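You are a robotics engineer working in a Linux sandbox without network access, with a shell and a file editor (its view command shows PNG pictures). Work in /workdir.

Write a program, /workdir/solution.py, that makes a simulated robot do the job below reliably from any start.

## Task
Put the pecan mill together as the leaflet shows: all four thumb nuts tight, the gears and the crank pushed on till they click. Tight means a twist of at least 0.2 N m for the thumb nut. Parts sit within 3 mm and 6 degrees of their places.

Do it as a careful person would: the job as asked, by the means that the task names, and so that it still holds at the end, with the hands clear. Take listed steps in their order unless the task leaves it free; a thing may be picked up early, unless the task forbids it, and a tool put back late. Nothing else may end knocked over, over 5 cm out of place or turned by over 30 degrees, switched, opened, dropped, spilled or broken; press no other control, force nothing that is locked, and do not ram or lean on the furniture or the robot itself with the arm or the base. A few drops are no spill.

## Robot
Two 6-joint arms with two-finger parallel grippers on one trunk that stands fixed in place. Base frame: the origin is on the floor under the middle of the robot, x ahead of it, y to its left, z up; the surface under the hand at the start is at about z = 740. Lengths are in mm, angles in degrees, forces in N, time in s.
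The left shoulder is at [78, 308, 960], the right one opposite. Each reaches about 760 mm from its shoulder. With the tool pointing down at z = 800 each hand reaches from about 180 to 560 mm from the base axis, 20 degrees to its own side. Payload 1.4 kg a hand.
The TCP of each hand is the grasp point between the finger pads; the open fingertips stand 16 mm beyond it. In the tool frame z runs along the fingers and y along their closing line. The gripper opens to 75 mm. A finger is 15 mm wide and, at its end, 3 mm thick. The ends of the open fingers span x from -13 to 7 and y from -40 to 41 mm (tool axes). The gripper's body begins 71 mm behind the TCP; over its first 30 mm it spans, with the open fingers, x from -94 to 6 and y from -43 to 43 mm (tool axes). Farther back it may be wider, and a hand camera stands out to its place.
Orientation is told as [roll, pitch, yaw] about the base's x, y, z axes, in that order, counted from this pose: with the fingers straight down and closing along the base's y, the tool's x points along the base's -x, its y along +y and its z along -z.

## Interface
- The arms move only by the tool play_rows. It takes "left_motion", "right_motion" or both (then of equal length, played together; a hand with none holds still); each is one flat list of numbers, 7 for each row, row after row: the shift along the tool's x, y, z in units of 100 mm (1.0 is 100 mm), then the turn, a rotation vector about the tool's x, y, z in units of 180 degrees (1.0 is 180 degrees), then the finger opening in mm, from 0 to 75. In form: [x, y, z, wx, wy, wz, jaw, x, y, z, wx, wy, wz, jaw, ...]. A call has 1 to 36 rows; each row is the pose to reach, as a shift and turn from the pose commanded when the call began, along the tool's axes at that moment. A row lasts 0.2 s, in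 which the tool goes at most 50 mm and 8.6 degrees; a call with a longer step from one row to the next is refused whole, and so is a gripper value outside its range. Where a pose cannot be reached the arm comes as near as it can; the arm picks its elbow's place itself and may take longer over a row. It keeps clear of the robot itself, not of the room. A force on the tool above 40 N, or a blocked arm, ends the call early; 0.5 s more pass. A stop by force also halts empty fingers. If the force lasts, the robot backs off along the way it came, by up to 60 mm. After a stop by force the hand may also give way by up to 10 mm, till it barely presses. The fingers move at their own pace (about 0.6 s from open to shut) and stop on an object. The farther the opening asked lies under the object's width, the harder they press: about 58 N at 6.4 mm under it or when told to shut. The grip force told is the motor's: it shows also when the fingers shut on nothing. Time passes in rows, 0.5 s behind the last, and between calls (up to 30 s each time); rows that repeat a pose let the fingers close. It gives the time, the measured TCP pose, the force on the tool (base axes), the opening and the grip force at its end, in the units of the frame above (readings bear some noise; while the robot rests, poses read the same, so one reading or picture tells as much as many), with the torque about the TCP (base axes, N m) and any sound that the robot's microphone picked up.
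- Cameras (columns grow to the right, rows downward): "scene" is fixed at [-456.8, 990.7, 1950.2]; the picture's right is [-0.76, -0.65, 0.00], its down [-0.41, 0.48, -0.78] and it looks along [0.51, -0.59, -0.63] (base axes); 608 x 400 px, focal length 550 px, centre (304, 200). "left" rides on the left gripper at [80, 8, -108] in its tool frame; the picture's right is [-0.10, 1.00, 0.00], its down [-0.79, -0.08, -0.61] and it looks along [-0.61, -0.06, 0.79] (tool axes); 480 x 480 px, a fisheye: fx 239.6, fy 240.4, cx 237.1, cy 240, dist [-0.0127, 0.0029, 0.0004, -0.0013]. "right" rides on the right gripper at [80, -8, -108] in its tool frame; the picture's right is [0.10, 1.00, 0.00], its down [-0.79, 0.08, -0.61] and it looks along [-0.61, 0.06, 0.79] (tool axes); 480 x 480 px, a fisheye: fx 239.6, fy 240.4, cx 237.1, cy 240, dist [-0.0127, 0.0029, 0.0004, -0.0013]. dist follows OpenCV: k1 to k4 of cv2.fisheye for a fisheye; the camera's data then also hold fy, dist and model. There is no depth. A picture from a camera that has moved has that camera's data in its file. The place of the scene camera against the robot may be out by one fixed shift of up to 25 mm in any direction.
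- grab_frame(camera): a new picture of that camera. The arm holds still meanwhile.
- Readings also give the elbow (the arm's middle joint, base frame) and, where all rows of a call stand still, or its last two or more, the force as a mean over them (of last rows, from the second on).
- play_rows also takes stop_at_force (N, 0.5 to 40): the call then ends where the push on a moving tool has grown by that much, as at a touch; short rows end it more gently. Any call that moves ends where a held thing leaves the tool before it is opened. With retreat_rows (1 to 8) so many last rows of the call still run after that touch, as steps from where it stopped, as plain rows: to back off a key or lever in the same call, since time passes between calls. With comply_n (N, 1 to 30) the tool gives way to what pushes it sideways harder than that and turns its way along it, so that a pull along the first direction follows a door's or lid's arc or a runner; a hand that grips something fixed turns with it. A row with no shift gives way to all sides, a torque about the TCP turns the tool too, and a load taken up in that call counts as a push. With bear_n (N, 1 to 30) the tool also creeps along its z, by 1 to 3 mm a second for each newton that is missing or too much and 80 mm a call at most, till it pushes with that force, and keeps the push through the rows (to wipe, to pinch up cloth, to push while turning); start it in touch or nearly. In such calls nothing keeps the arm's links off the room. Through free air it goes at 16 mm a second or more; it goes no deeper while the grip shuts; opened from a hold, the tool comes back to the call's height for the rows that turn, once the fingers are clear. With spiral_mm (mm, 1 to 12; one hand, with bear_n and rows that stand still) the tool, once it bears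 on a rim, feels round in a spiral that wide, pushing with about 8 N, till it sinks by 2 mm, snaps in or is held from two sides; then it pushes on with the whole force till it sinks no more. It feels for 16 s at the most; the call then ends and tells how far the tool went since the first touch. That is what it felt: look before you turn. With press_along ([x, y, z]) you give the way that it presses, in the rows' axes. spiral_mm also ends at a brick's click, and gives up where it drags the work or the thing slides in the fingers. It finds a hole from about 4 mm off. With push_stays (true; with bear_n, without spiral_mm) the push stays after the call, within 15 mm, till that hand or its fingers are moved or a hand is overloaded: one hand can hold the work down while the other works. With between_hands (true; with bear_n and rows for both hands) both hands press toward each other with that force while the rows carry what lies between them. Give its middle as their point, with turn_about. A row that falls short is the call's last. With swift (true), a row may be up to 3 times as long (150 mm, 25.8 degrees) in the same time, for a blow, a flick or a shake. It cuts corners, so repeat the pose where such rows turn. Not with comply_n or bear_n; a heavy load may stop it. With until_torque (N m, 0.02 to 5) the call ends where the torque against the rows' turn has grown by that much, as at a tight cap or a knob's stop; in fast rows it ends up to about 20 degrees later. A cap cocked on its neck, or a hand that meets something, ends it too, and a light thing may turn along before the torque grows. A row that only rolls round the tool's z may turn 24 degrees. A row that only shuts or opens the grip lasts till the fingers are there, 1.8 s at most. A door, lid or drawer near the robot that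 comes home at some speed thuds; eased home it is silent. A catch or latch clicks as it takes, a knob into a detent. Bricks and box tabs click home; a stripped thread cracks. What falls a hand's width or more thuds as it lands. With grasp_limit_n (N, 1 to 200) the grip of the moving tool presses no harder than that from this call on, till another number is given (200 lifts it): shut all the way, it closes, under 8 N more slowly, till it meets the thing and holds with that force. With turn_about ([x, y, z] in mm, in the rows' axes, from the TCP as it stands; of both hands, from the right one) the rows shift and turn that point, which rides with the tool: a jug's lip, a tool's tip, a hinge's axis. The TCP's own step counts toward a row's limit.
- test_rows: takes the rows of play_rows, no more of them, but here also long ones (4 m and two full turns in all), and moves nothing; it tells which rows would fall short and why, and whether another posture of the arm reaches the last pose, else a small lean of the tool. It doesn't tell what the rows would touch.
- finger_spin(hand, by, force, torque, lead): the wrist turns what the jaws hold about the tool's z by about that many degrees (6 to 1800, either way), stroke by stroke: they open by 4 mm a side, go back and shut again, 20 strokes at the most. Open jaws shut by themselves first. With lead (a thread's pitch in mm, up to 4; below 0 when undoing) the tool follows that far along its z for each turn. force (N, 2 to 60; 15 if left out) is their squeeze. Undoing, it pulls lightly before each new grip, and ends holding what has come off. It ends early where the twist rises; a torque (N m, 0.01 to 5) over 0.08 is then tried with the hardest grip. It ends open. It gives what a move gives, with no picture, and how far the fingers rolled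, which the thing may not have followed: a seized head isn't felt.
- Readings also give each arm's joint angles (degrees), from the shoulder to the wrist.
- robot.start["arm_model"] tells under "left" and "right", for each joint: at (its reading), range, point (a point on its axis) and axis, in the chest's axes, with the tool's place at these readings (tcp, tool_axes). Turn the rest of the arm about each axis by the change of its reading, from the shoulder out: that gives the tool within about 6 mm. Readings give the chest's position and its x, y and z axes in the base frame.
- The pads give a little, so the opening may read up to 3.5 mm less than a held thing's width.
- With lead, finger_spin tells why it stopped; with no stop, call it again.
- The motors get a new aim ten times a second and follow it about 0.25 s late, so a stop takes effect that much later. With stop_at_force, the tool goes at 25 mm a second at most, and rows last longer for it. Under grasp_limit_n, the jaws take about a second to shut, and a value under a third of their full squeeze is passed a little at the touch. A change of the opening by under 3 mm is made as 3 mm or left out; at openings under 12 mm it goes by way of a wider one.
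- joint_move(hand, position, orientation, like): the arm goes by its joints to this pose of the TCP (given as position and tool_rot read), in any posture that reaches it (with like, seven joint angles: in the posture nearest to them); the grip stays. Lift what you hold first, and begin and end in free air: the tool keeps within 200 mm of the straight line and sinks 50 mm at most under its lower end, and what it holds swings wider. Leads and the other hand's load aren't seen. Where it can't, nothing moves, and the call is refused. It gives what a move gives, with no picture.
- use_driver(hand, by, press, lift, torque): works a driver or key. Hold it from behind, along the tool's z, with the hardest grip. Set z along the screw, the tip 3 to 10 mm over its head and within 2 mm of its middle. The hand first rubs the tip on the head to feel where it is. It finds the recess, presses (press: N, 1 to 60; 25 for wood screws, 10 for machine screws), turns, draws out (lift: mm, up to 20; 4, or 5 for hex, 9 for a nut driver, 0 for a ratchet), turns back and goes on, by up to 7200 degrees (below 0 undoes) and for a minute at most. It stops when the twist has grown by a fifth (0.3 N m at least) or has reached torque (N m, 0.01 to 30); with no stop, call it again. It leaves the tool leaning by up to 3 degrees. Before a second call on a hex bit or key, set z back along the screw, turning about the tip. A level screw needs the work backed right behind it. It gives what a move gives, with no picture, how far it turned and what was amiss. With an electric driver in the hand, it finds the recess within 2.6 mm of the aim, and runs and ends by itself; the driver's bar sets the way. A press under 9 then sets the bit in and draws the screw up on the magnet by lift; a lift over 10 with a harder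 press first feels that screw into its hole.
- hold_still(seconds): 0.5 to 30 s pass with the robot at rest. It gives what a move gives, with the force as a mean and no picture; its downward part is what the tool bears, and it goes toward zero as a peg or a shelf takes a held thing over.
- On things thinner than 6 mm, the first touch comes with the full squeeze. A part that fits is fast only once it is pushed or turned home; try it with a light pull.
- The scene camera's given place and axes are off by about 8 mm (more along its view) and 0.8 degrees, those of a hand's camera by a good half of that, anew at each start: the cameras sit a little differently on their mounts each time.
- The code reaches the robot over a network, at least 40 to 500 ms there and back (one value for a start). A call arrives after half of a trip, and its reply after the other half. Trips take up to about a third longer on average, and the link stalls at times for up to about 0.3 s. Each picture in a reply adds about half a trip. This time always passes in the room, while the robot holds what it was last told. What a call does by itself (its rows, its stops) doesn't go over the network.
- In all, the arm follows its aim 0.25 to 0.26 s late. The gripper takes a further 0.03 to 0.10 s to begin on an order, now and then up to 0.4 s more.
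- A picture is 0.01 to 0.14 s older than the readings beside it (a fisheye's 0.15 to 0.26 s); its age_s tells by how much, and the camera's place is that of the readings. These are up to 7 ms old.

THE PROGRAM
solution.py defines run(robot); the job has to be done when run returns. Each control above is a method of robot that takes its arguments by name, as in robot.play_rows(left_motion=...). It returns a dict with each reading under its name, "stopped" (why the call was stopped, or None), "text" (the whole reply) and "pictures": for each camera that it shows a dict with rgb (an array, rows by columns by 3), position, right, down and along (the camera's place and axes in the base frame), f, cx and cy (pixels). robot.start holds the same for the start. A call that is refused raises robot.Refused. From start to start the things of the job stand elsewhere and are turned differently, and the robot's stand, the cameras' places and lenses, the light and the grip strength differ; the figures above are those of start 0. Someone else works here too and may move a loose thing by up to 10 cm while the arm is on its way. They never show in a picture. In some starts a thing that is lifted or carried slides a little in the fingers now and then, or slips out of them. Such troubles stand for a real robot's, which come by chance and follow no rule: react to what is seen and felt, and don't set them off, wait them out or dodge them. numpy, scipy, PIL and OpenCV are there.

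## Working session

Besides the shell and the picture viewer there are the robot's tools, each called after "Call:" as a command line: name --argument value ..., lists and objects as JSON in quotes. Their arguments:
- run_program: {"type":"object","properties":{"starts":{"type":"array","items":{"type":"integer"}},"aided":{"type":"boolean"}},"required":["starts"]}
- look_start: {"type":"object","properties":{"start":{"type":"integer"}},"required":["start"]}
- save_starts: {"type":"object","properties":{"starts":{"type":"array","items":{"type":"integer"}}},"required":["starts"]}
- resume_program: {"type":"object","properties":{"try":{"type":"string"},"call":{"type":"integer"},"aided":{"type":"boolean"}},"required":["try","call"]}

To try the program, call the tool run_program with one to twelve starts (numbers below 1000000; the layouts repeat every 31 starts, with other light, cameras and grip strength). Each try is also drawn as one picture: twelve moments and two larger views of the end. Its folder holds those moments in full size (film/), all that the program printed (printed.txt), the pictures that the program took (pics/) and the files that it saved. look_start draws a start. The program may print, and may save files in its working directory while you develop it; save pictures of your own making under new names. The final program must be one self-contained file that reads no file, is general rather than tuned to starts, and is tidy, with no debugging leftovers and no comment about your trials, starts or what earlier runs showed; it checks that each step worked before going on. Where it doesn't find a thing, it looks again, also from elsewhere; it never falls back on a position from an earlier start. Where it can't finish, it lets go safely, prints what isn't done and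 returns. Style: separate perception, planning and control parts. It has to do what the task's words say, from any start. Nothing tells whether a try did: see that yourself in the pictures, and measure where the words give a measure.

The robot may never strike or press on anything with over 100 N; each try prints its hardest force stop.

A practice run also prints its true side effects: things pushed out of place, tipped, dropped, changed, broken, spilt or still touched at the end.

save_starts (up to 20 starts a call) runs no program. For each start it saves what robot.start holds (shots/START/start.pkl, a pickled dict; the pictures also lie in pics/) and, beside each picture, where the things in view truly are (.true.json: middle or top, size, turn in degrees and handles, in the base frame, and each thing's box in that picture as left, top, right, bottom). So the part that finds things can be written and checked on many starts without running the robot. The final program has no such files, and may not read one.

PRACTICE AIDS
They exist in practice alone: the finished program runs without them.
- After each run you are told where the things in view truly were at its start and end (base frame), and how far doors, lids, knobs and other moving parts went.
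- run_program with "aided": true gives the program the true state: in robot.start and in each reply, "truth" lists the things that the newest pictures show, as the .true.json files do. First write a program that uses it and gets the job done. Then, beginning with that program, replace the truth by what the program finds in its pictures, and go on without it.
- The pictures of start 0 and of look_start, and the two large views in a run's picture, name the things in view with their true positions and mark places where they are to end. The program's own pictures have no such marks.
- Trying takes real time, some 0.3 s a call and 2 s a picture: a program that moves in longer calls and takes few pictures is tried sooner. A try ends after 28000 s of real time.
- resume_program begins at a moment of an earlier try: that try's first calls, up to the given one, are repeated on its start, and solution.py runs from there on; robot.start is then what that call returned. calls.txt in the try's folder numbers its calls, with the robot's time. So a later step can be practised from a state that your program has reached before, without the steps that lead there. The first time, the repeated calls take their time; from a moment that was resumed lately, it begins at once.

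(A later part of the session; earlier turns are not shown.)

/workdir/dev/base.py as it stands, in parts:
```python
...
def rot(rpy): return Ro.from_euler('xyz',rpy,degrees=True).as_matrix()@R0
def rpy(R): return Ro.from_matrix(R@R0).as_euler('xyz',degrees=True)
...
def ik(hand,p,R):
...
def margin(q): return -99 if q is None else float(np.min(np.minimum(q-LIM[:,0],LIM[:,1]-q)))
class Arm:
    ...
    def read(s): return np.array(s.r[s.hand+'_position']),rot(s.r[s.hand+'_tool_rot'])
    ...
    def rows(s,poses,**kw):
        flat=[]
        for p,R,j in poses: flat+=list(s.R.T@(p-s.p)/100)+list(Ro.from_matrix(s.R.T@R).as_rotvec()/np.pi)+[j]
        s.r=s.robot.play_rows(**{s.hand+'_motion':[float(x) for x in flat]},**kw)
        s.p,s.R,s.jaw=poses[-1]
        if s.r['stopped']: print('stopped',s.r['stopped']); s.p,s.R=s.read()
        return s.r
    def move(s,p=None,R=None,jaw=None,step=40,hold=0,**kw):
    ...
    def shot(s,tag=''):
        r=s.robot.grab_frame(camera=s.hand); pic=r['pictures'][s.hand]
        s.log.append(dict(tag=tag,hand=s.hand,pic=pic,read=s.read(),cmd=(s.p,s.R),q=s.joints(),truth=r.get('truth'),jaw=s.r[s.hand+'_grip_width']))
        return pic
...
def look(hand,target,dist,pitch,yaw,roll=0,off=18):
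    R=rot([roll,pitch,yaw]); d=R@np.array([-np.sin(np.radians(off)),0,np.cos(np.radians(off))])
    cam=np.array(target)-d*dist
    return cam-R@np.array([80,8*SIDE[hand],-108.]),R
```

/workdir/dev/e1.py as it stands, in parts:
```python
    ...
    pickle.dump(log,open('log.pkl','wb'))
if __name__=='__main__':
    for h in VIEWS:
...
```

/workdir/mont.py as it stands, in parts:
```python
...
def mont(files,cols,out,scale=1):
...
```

View /workdir/v/a.png

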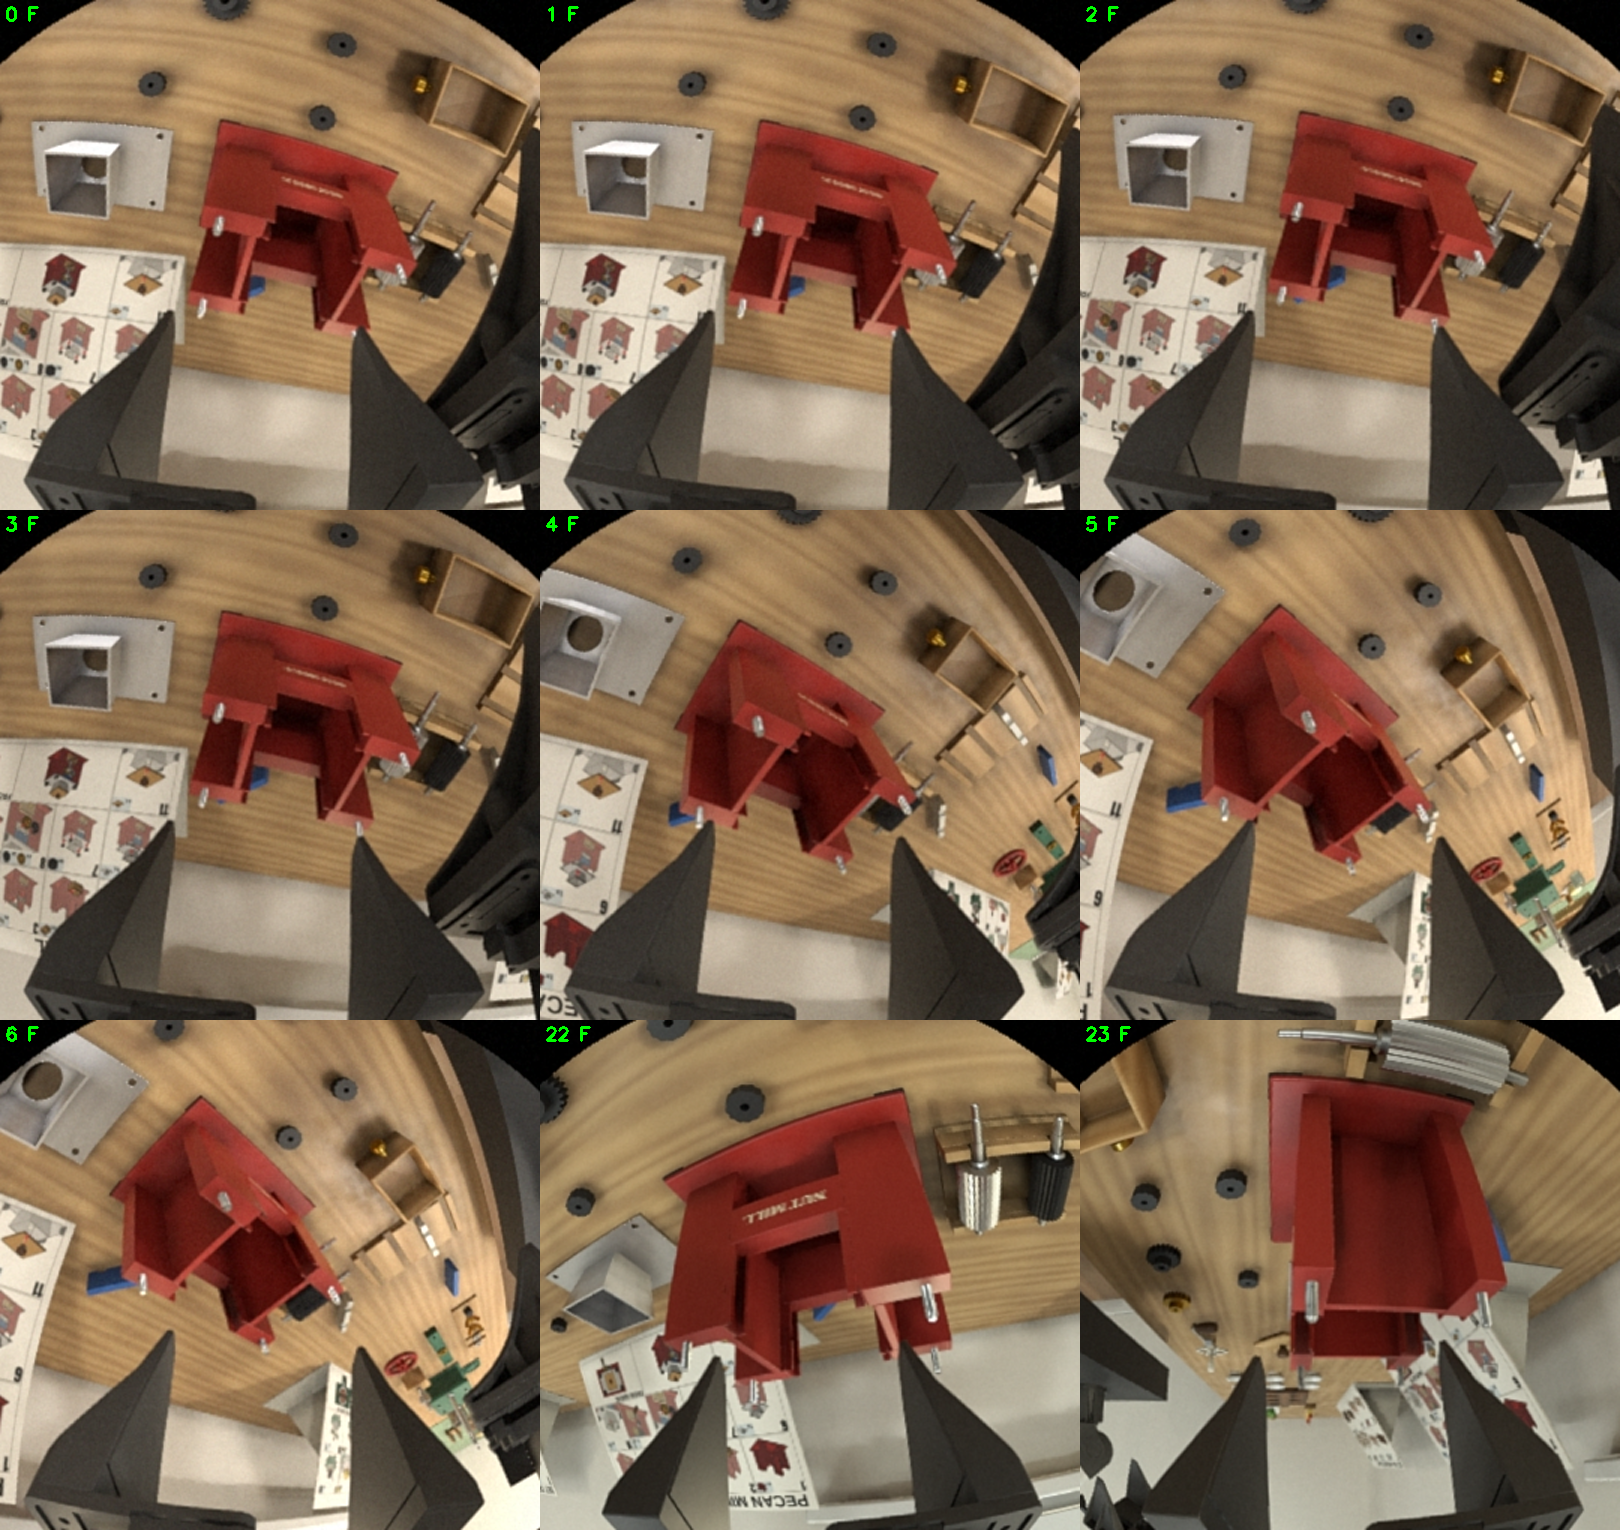

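View /workdir/v/b.png

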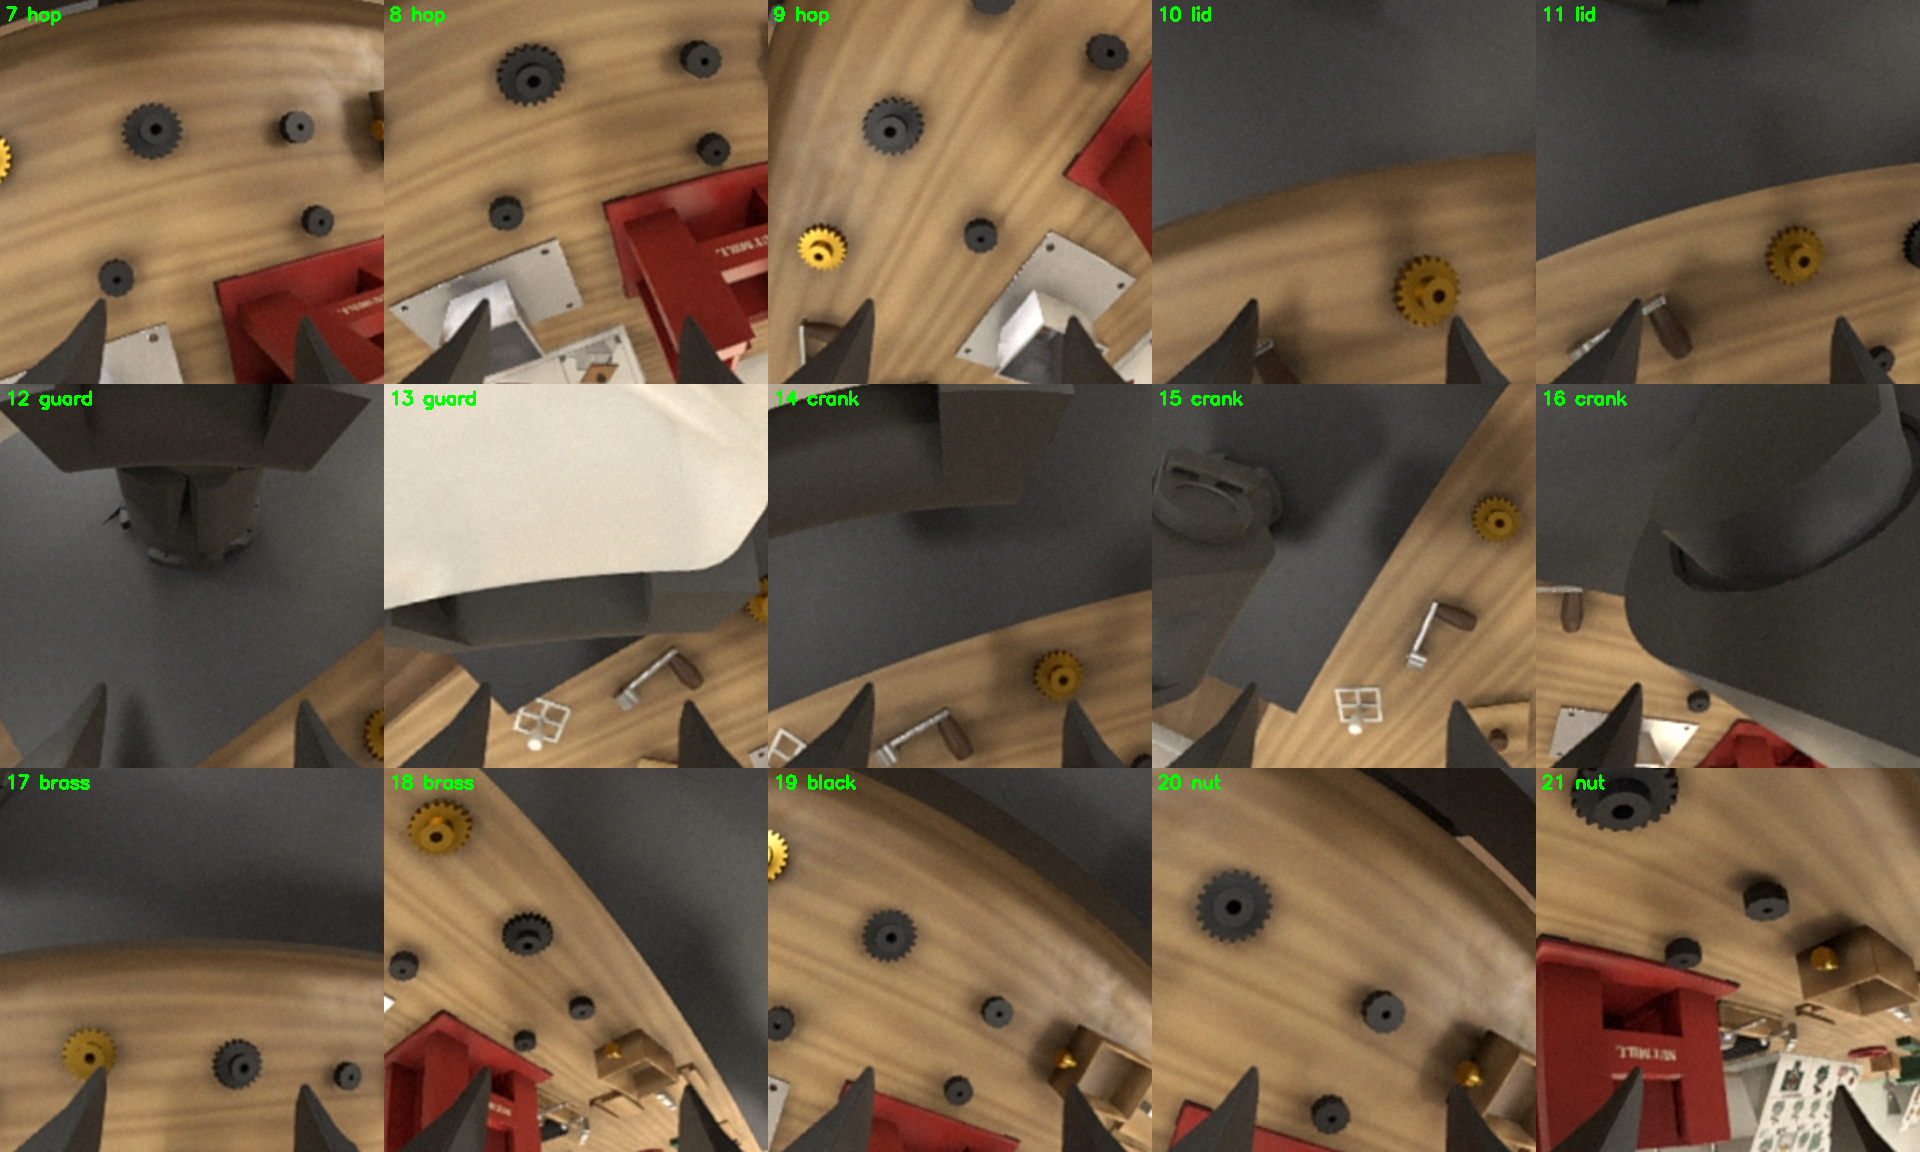

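View /workdir/v/c.png

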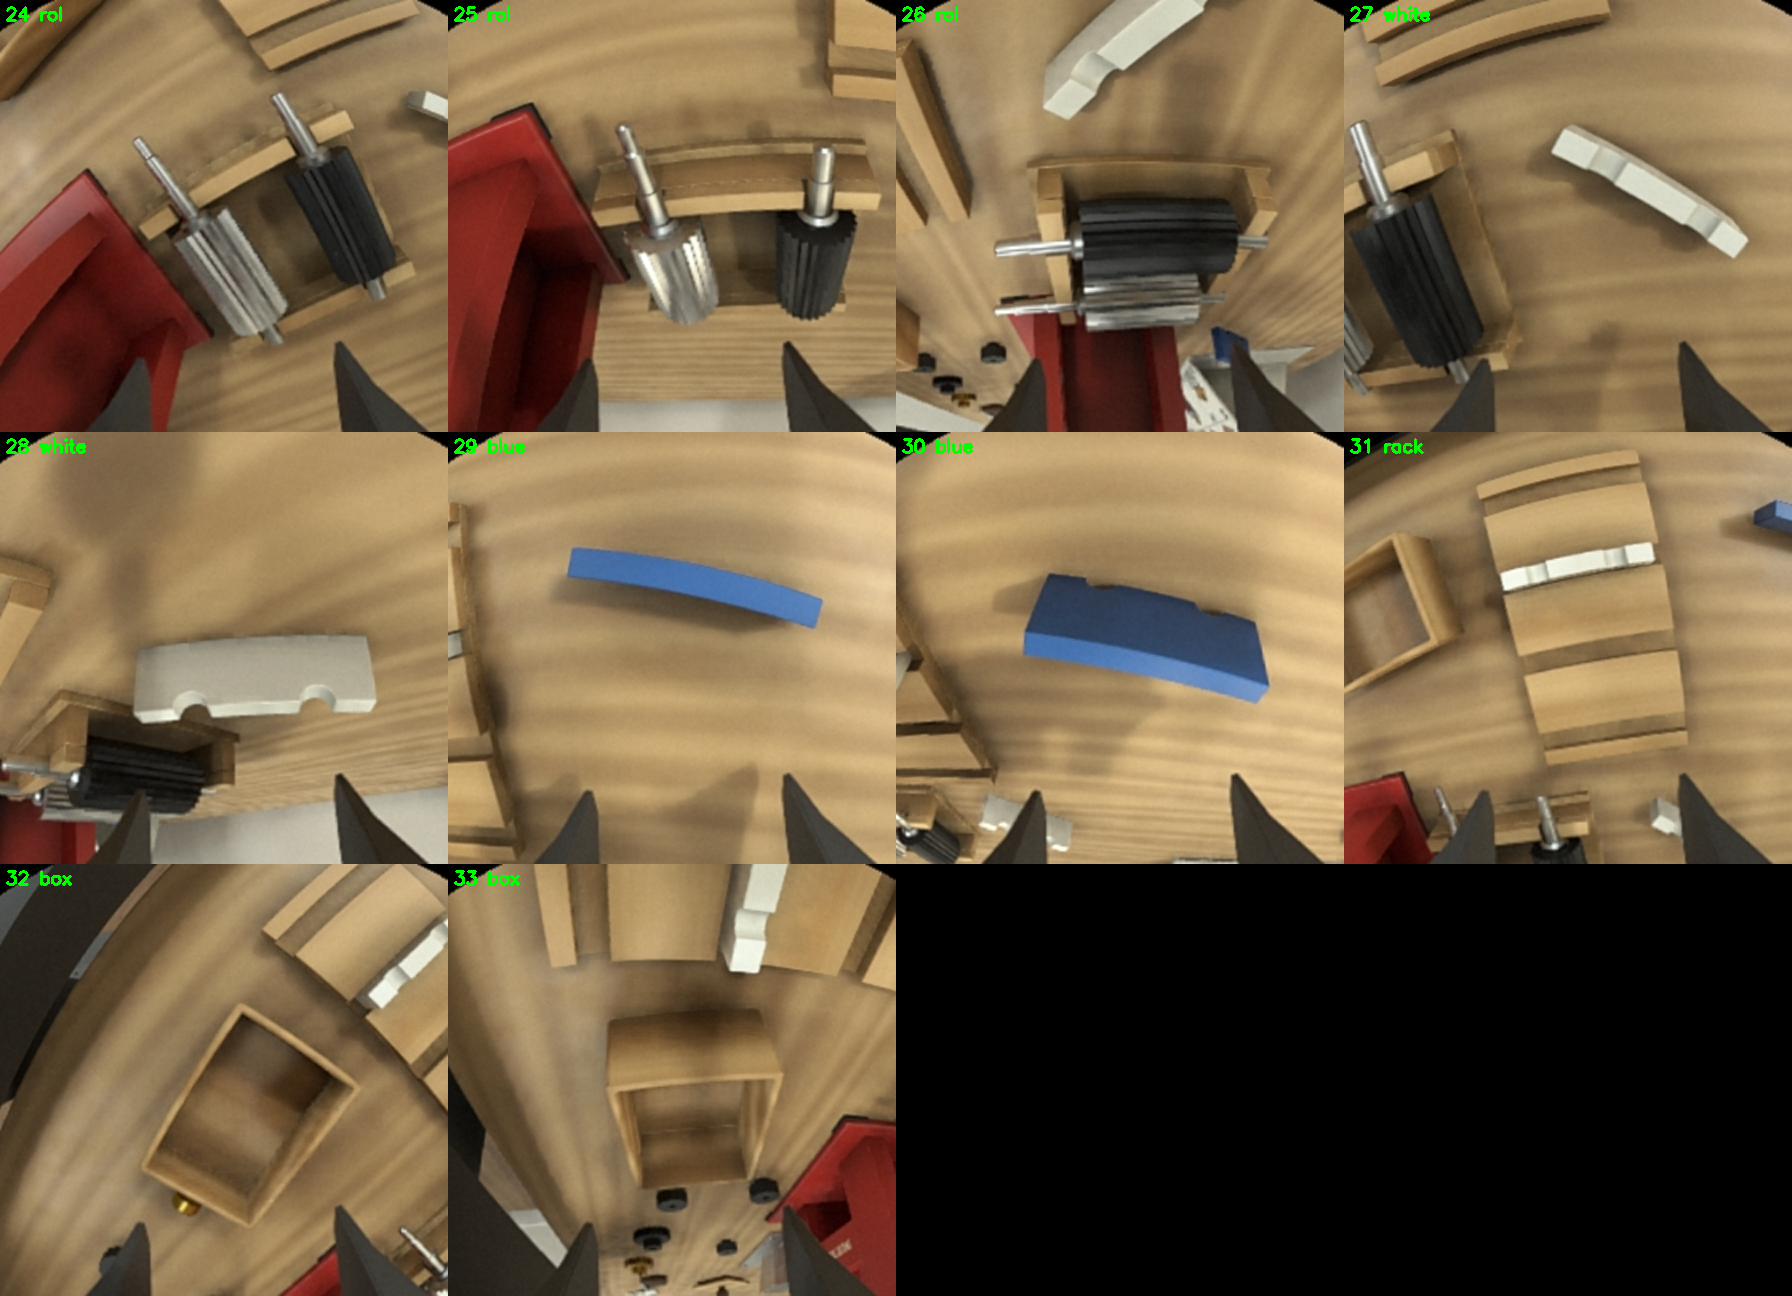

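```bash
cd /workdir; python3 - <<'E'
import pickle,numpy as np,sys
sys.path.insert(0,'dev')
from base import *
L=pickle.load(open('runs/006_start28/log.pkl','rb'))
for i in (0,1,2,8,22,23,24,25,26,27,28,29,30): l=L[i]; print(i,(l['read'][0]-l['cmd'][0]).round(1),(rpy(l['read'][1])-rpy(l['cmd'][1])).round(1))
E
python3 - <<'E'
s=open('/workdir/dev/base.py').read()
s=s.replace("""        if s.r['stopped']: print('stopped',s.r['stopped']); s.p,s.R=s.read()
""","""        odd=[l for l in s.r['text'].split('\\n') if not l.startswith(('left_','right_','time','chest')) and 'joints allow' not in l]
        if odd: print(s.r['time'],odd)
        if s.r['stopped'] or np.linalg.norm(s.read()[0]-s.p)>25: s.p,s.R=s.read()
""")
open('/workdir/dev/base.py','w').write(s)
E
cat > dev/e2.py <<'E'
F=[454,3,830]
VIEWS=[
 ('F',F,260,-20,10),('F',[420,3,800],230,-45,0),('F',[420,3,800],200,-58,0),('F',F,260,-40,45),('F',[454,3,880],190,-25,60),('F',[420,-30,890],165,-5,45),('F',[420,-30,890],165,-20,0),
 ('hop',[455,-232,770],200,3,0),('hop',[455,-232,770],200,-30,0),('hop',[455,-232,770],190,-45,-50),
 ('lid',[390,-427,760],175,10,0),('lid',[390,-427,760],175,-45,0),
 ('guard',[237,-489,760],165,10,-45),('guard',[237,-489,760],165,-35,-65),
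 ('crank',[263,-364,750],155,10,0),('crank',[263,-364,750],155,-25,-90),('crank',[263,-364,750],155,-25,60),
 ('brass',[236,-236,750],150,15,20),('brass',[236,-236,750],150,-25,90),
 ('black',[254,-117,750],150,15,45),('nut',[271,-6,750],145,15,60)]
def run(robot):
    log=[]
    b=Arm(robot,'left'); b.log=log; b.move([250,480,1000],rot([0,0,30]))
    h='right'; a=Arm(robot,h); a.log=log
    for tag,t,d,pi,ya in VIEWS:
        p,R=look(h,t,d,pi,ya)
        if margin(ik(h,p,R))<1: print('skip',tag); continue
        zt=max(a.p[2],p[2],945 if tag in('F',) else 860)
        a.move([a.p[0],a.p[1],zt]); a.move([p[0],p[1],zt],R); a.move(p,R); a.shot(tag)
    a.move([a.p[0],a.p[1],980]); a.move([300,-130,1000],rot([0,0,0]))
    b.move([300,130,1060],rot([0,-80,-90])); b.move([290,20,1040]); b.shot('grip')
    a.move(jaw=0,hold=4); b.shot('grip')
    a.move([300,-160,1000],rot([0,0,90]),jaw=75); b.shot('grip')
    a.move(jaw=0,hold=4); b.shot('grip'); a.shot('own0')
    a.move(jaw=30,hold=4); b.shot('grip'); a.shot('own30')
    pickle.dump(log,open('log.pkl','wb'))
E
cat dev/base.py dev/e2.py > solution.py
```

```text
0 [-31.1 -46.1  74.8] [ 0.2  4.8 -2.1]
1 [ 10.1 -38.6  99. ] [ 0.2 24.8 -2.1]
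2 [ 31.8 -51.2 159.5] [ 0.1 29.5  7.5]
8 [-140.8   90.2   69. ] [ 17.   11.2 -25.7]
22 [-0.2 -1.8  4.6] [-0.6  0.1  0.4]
23 [ 1.1 -0.1  6.5] [ 0.9 -0.1 -0.2]
24 [ -0.4 -17.7  18. ] [-2.9 -6.9 -8.4]
25 [  3.3 -16.1   1.8] [-6.3 -5.3 -5.6]
26 [ 11.5 -14.5  -3.2] [  6.1  -5.8 -12.2]
27 [ 27.  -27.8  -2.6] [-5.1 -5.8 -8.4]
28 [ 26.6 -18.5  -9.2] [-0.5 -6.7 -8.1]
29 [ 41.8  -0.  -29. ] [-5.4 -4.9 -9.5]
30 [ 39.5   8.6 -10.1] [-5.8 -4.5 -6.1]
```

Call:
run_program --starts '[28]'

```text
start 28: the program ran to its end; ended at 114 s after 96 calls; force stops 0; side effects: none; picture: runs/007_start28/film.png
truly, at the start (base frame, mm): mill frame middle [454.0, 3.0, 824.0], turned -91.0 degrees; catch box middle [273.0, 127.0, 762.0], turned 6.0 degrees; white bearing middle [465.0, 313.0, 752.0], turned -129.0 degrees; blue bearing middle [269.0, 410.0, 757.0], turned 76.0 degrees; white bearing middle [280.0, 265.0, 758.0], turned -90.0 degrees; blue bearing middle [607.0, -29.0, 757.0], turned 135.0 degrees; black roller middle [471.0, 215.0, 769.0], turned -90.0 degrees; silver roller middle [463.0, 147.0, 769.0], turned -90.0 degrees; hopper middle [455.0, -232.0, 770.0], turned -91.0 degrees; finger guard middle [237.0, -489.0, 762.0], turned 124.0 degrees; hopper lid middle [390.0, -427.0, 758.0], turned 43.0 degrees; black gear middle [254.0, -117.0, 750.0], turned 52.0 degrees; brass gear middle [236.0, -236.0, 750.0], turned 139.0 degrees; crank middle [263.0, -364.0, 751.0], turned 158.0 degrees; thumb nut middle [352.0, 1.0, 748.0], turned 179.0 degrees; thumb nut middle [271.0, -6.0, 748.0], turned -37.0 degrees
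truly, at the end (base frame, mm): mill frame middle [454.0, 3.0, 824.0], turned -91.0 degrees; catch box middle [273.0, 127.0, 762.0], turned 6.0 degrees; blue bearing middle [269.0, 410.0, 757.0], turned 76.0 degrees; white bearing middle [280.0, 265.0, 758.0], turned -90.0 degrees; blue bearing middle [607.0, -29.0, 757.0], turned 135.0 degrees; black roller middle [471.0, 215.0, 769.0], turned -90.0 degrees; silver roller middle [463.0, 147.0, 769.0], turned -90.0 degrees; hopper middle [455.0, -232.0, 770.0], turned -91.0 degrees; finger guard middle [237.0, -489.0, 762.0], turned 124.0 degrees; hopper lid middle [390.0, -427.0, 758.0], turned 43.0 degrees; black gear middle [254.0, -117.0, 750.0], turned 52.0 degrees; brass gear middle [236.0, -236.0, 750.0], turned 139.0 degrees; crank middle [263.0, -364.0, 751.0], turned 158.0 degrees; thumb nut middle [352.0, 1.0, 748.0], turned 179.0 degrees; thumb nut middle [271.0, -6.0, 748.0], turned -37.0 degrees; thumb nut middle [351.0, -171.0, 748.0], turned -65.0 degrees
skip F
29.1 ['right hand out of reach, approached as far as the arm can: row 6 (row 6: joint 4 at its end (1 is at the shoulder); short by 23.0 mm and 3.0 degrees)']
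92.1 ['right hand out of reach, approached as far as the arm can: row 3 (row 3: joint 4 at its end (1 is at the shoulder); short by 7.0 mm and 1.0 degrees)']
94.8 ['right hand out of reach, approached as far as the arm can: row 3 (row 3: joint 4 at its end (1 is at the shoulder); short by 13.0 mm and 0.0 degrees)']
```

```bash
cd /workdir; cat > dev/t3.py <<'E'
import sys; sys.path[:0]=['dev','.']
from base import *; from cam import *; from mont import mont
L=pickle.load(open('runs/007_start28/log.pkl','rb'))
def lab(i,crop=(0,340,60,420),s=1.5):
    im=cv2.resize(L[i]['pic']['rgb'][crop[0]:crop[1],crop[2]:crop[3],::-1],None,fx=s,fy=s,interpolation=cv2.INTER_CUBIC); cv2.putText(im,f"{i} {L[i]['tag']}",(5,20),0,.6,(0,255,0),2); return im
if __name__=='__main__':
    mont([lab(i,(0,330,60,420),1.7) for i,l in enumerate(L) if l['tag']=='F'],3,'v/a.png')
    mont([lab(i,(50,260,130,340),1.8) for i,l in enumerate(L) if l['tag'] not in('F','grip','own0','own30')][:15],5,'v/b.png')
    mont([lab(i,(0,480,0,480),1) for i,l in enumerate(L) if l['tag'] in('grip','own0','own30')],4,'v/c.png')
E
python3 dev/t3.py
```

```text
(no output)
```

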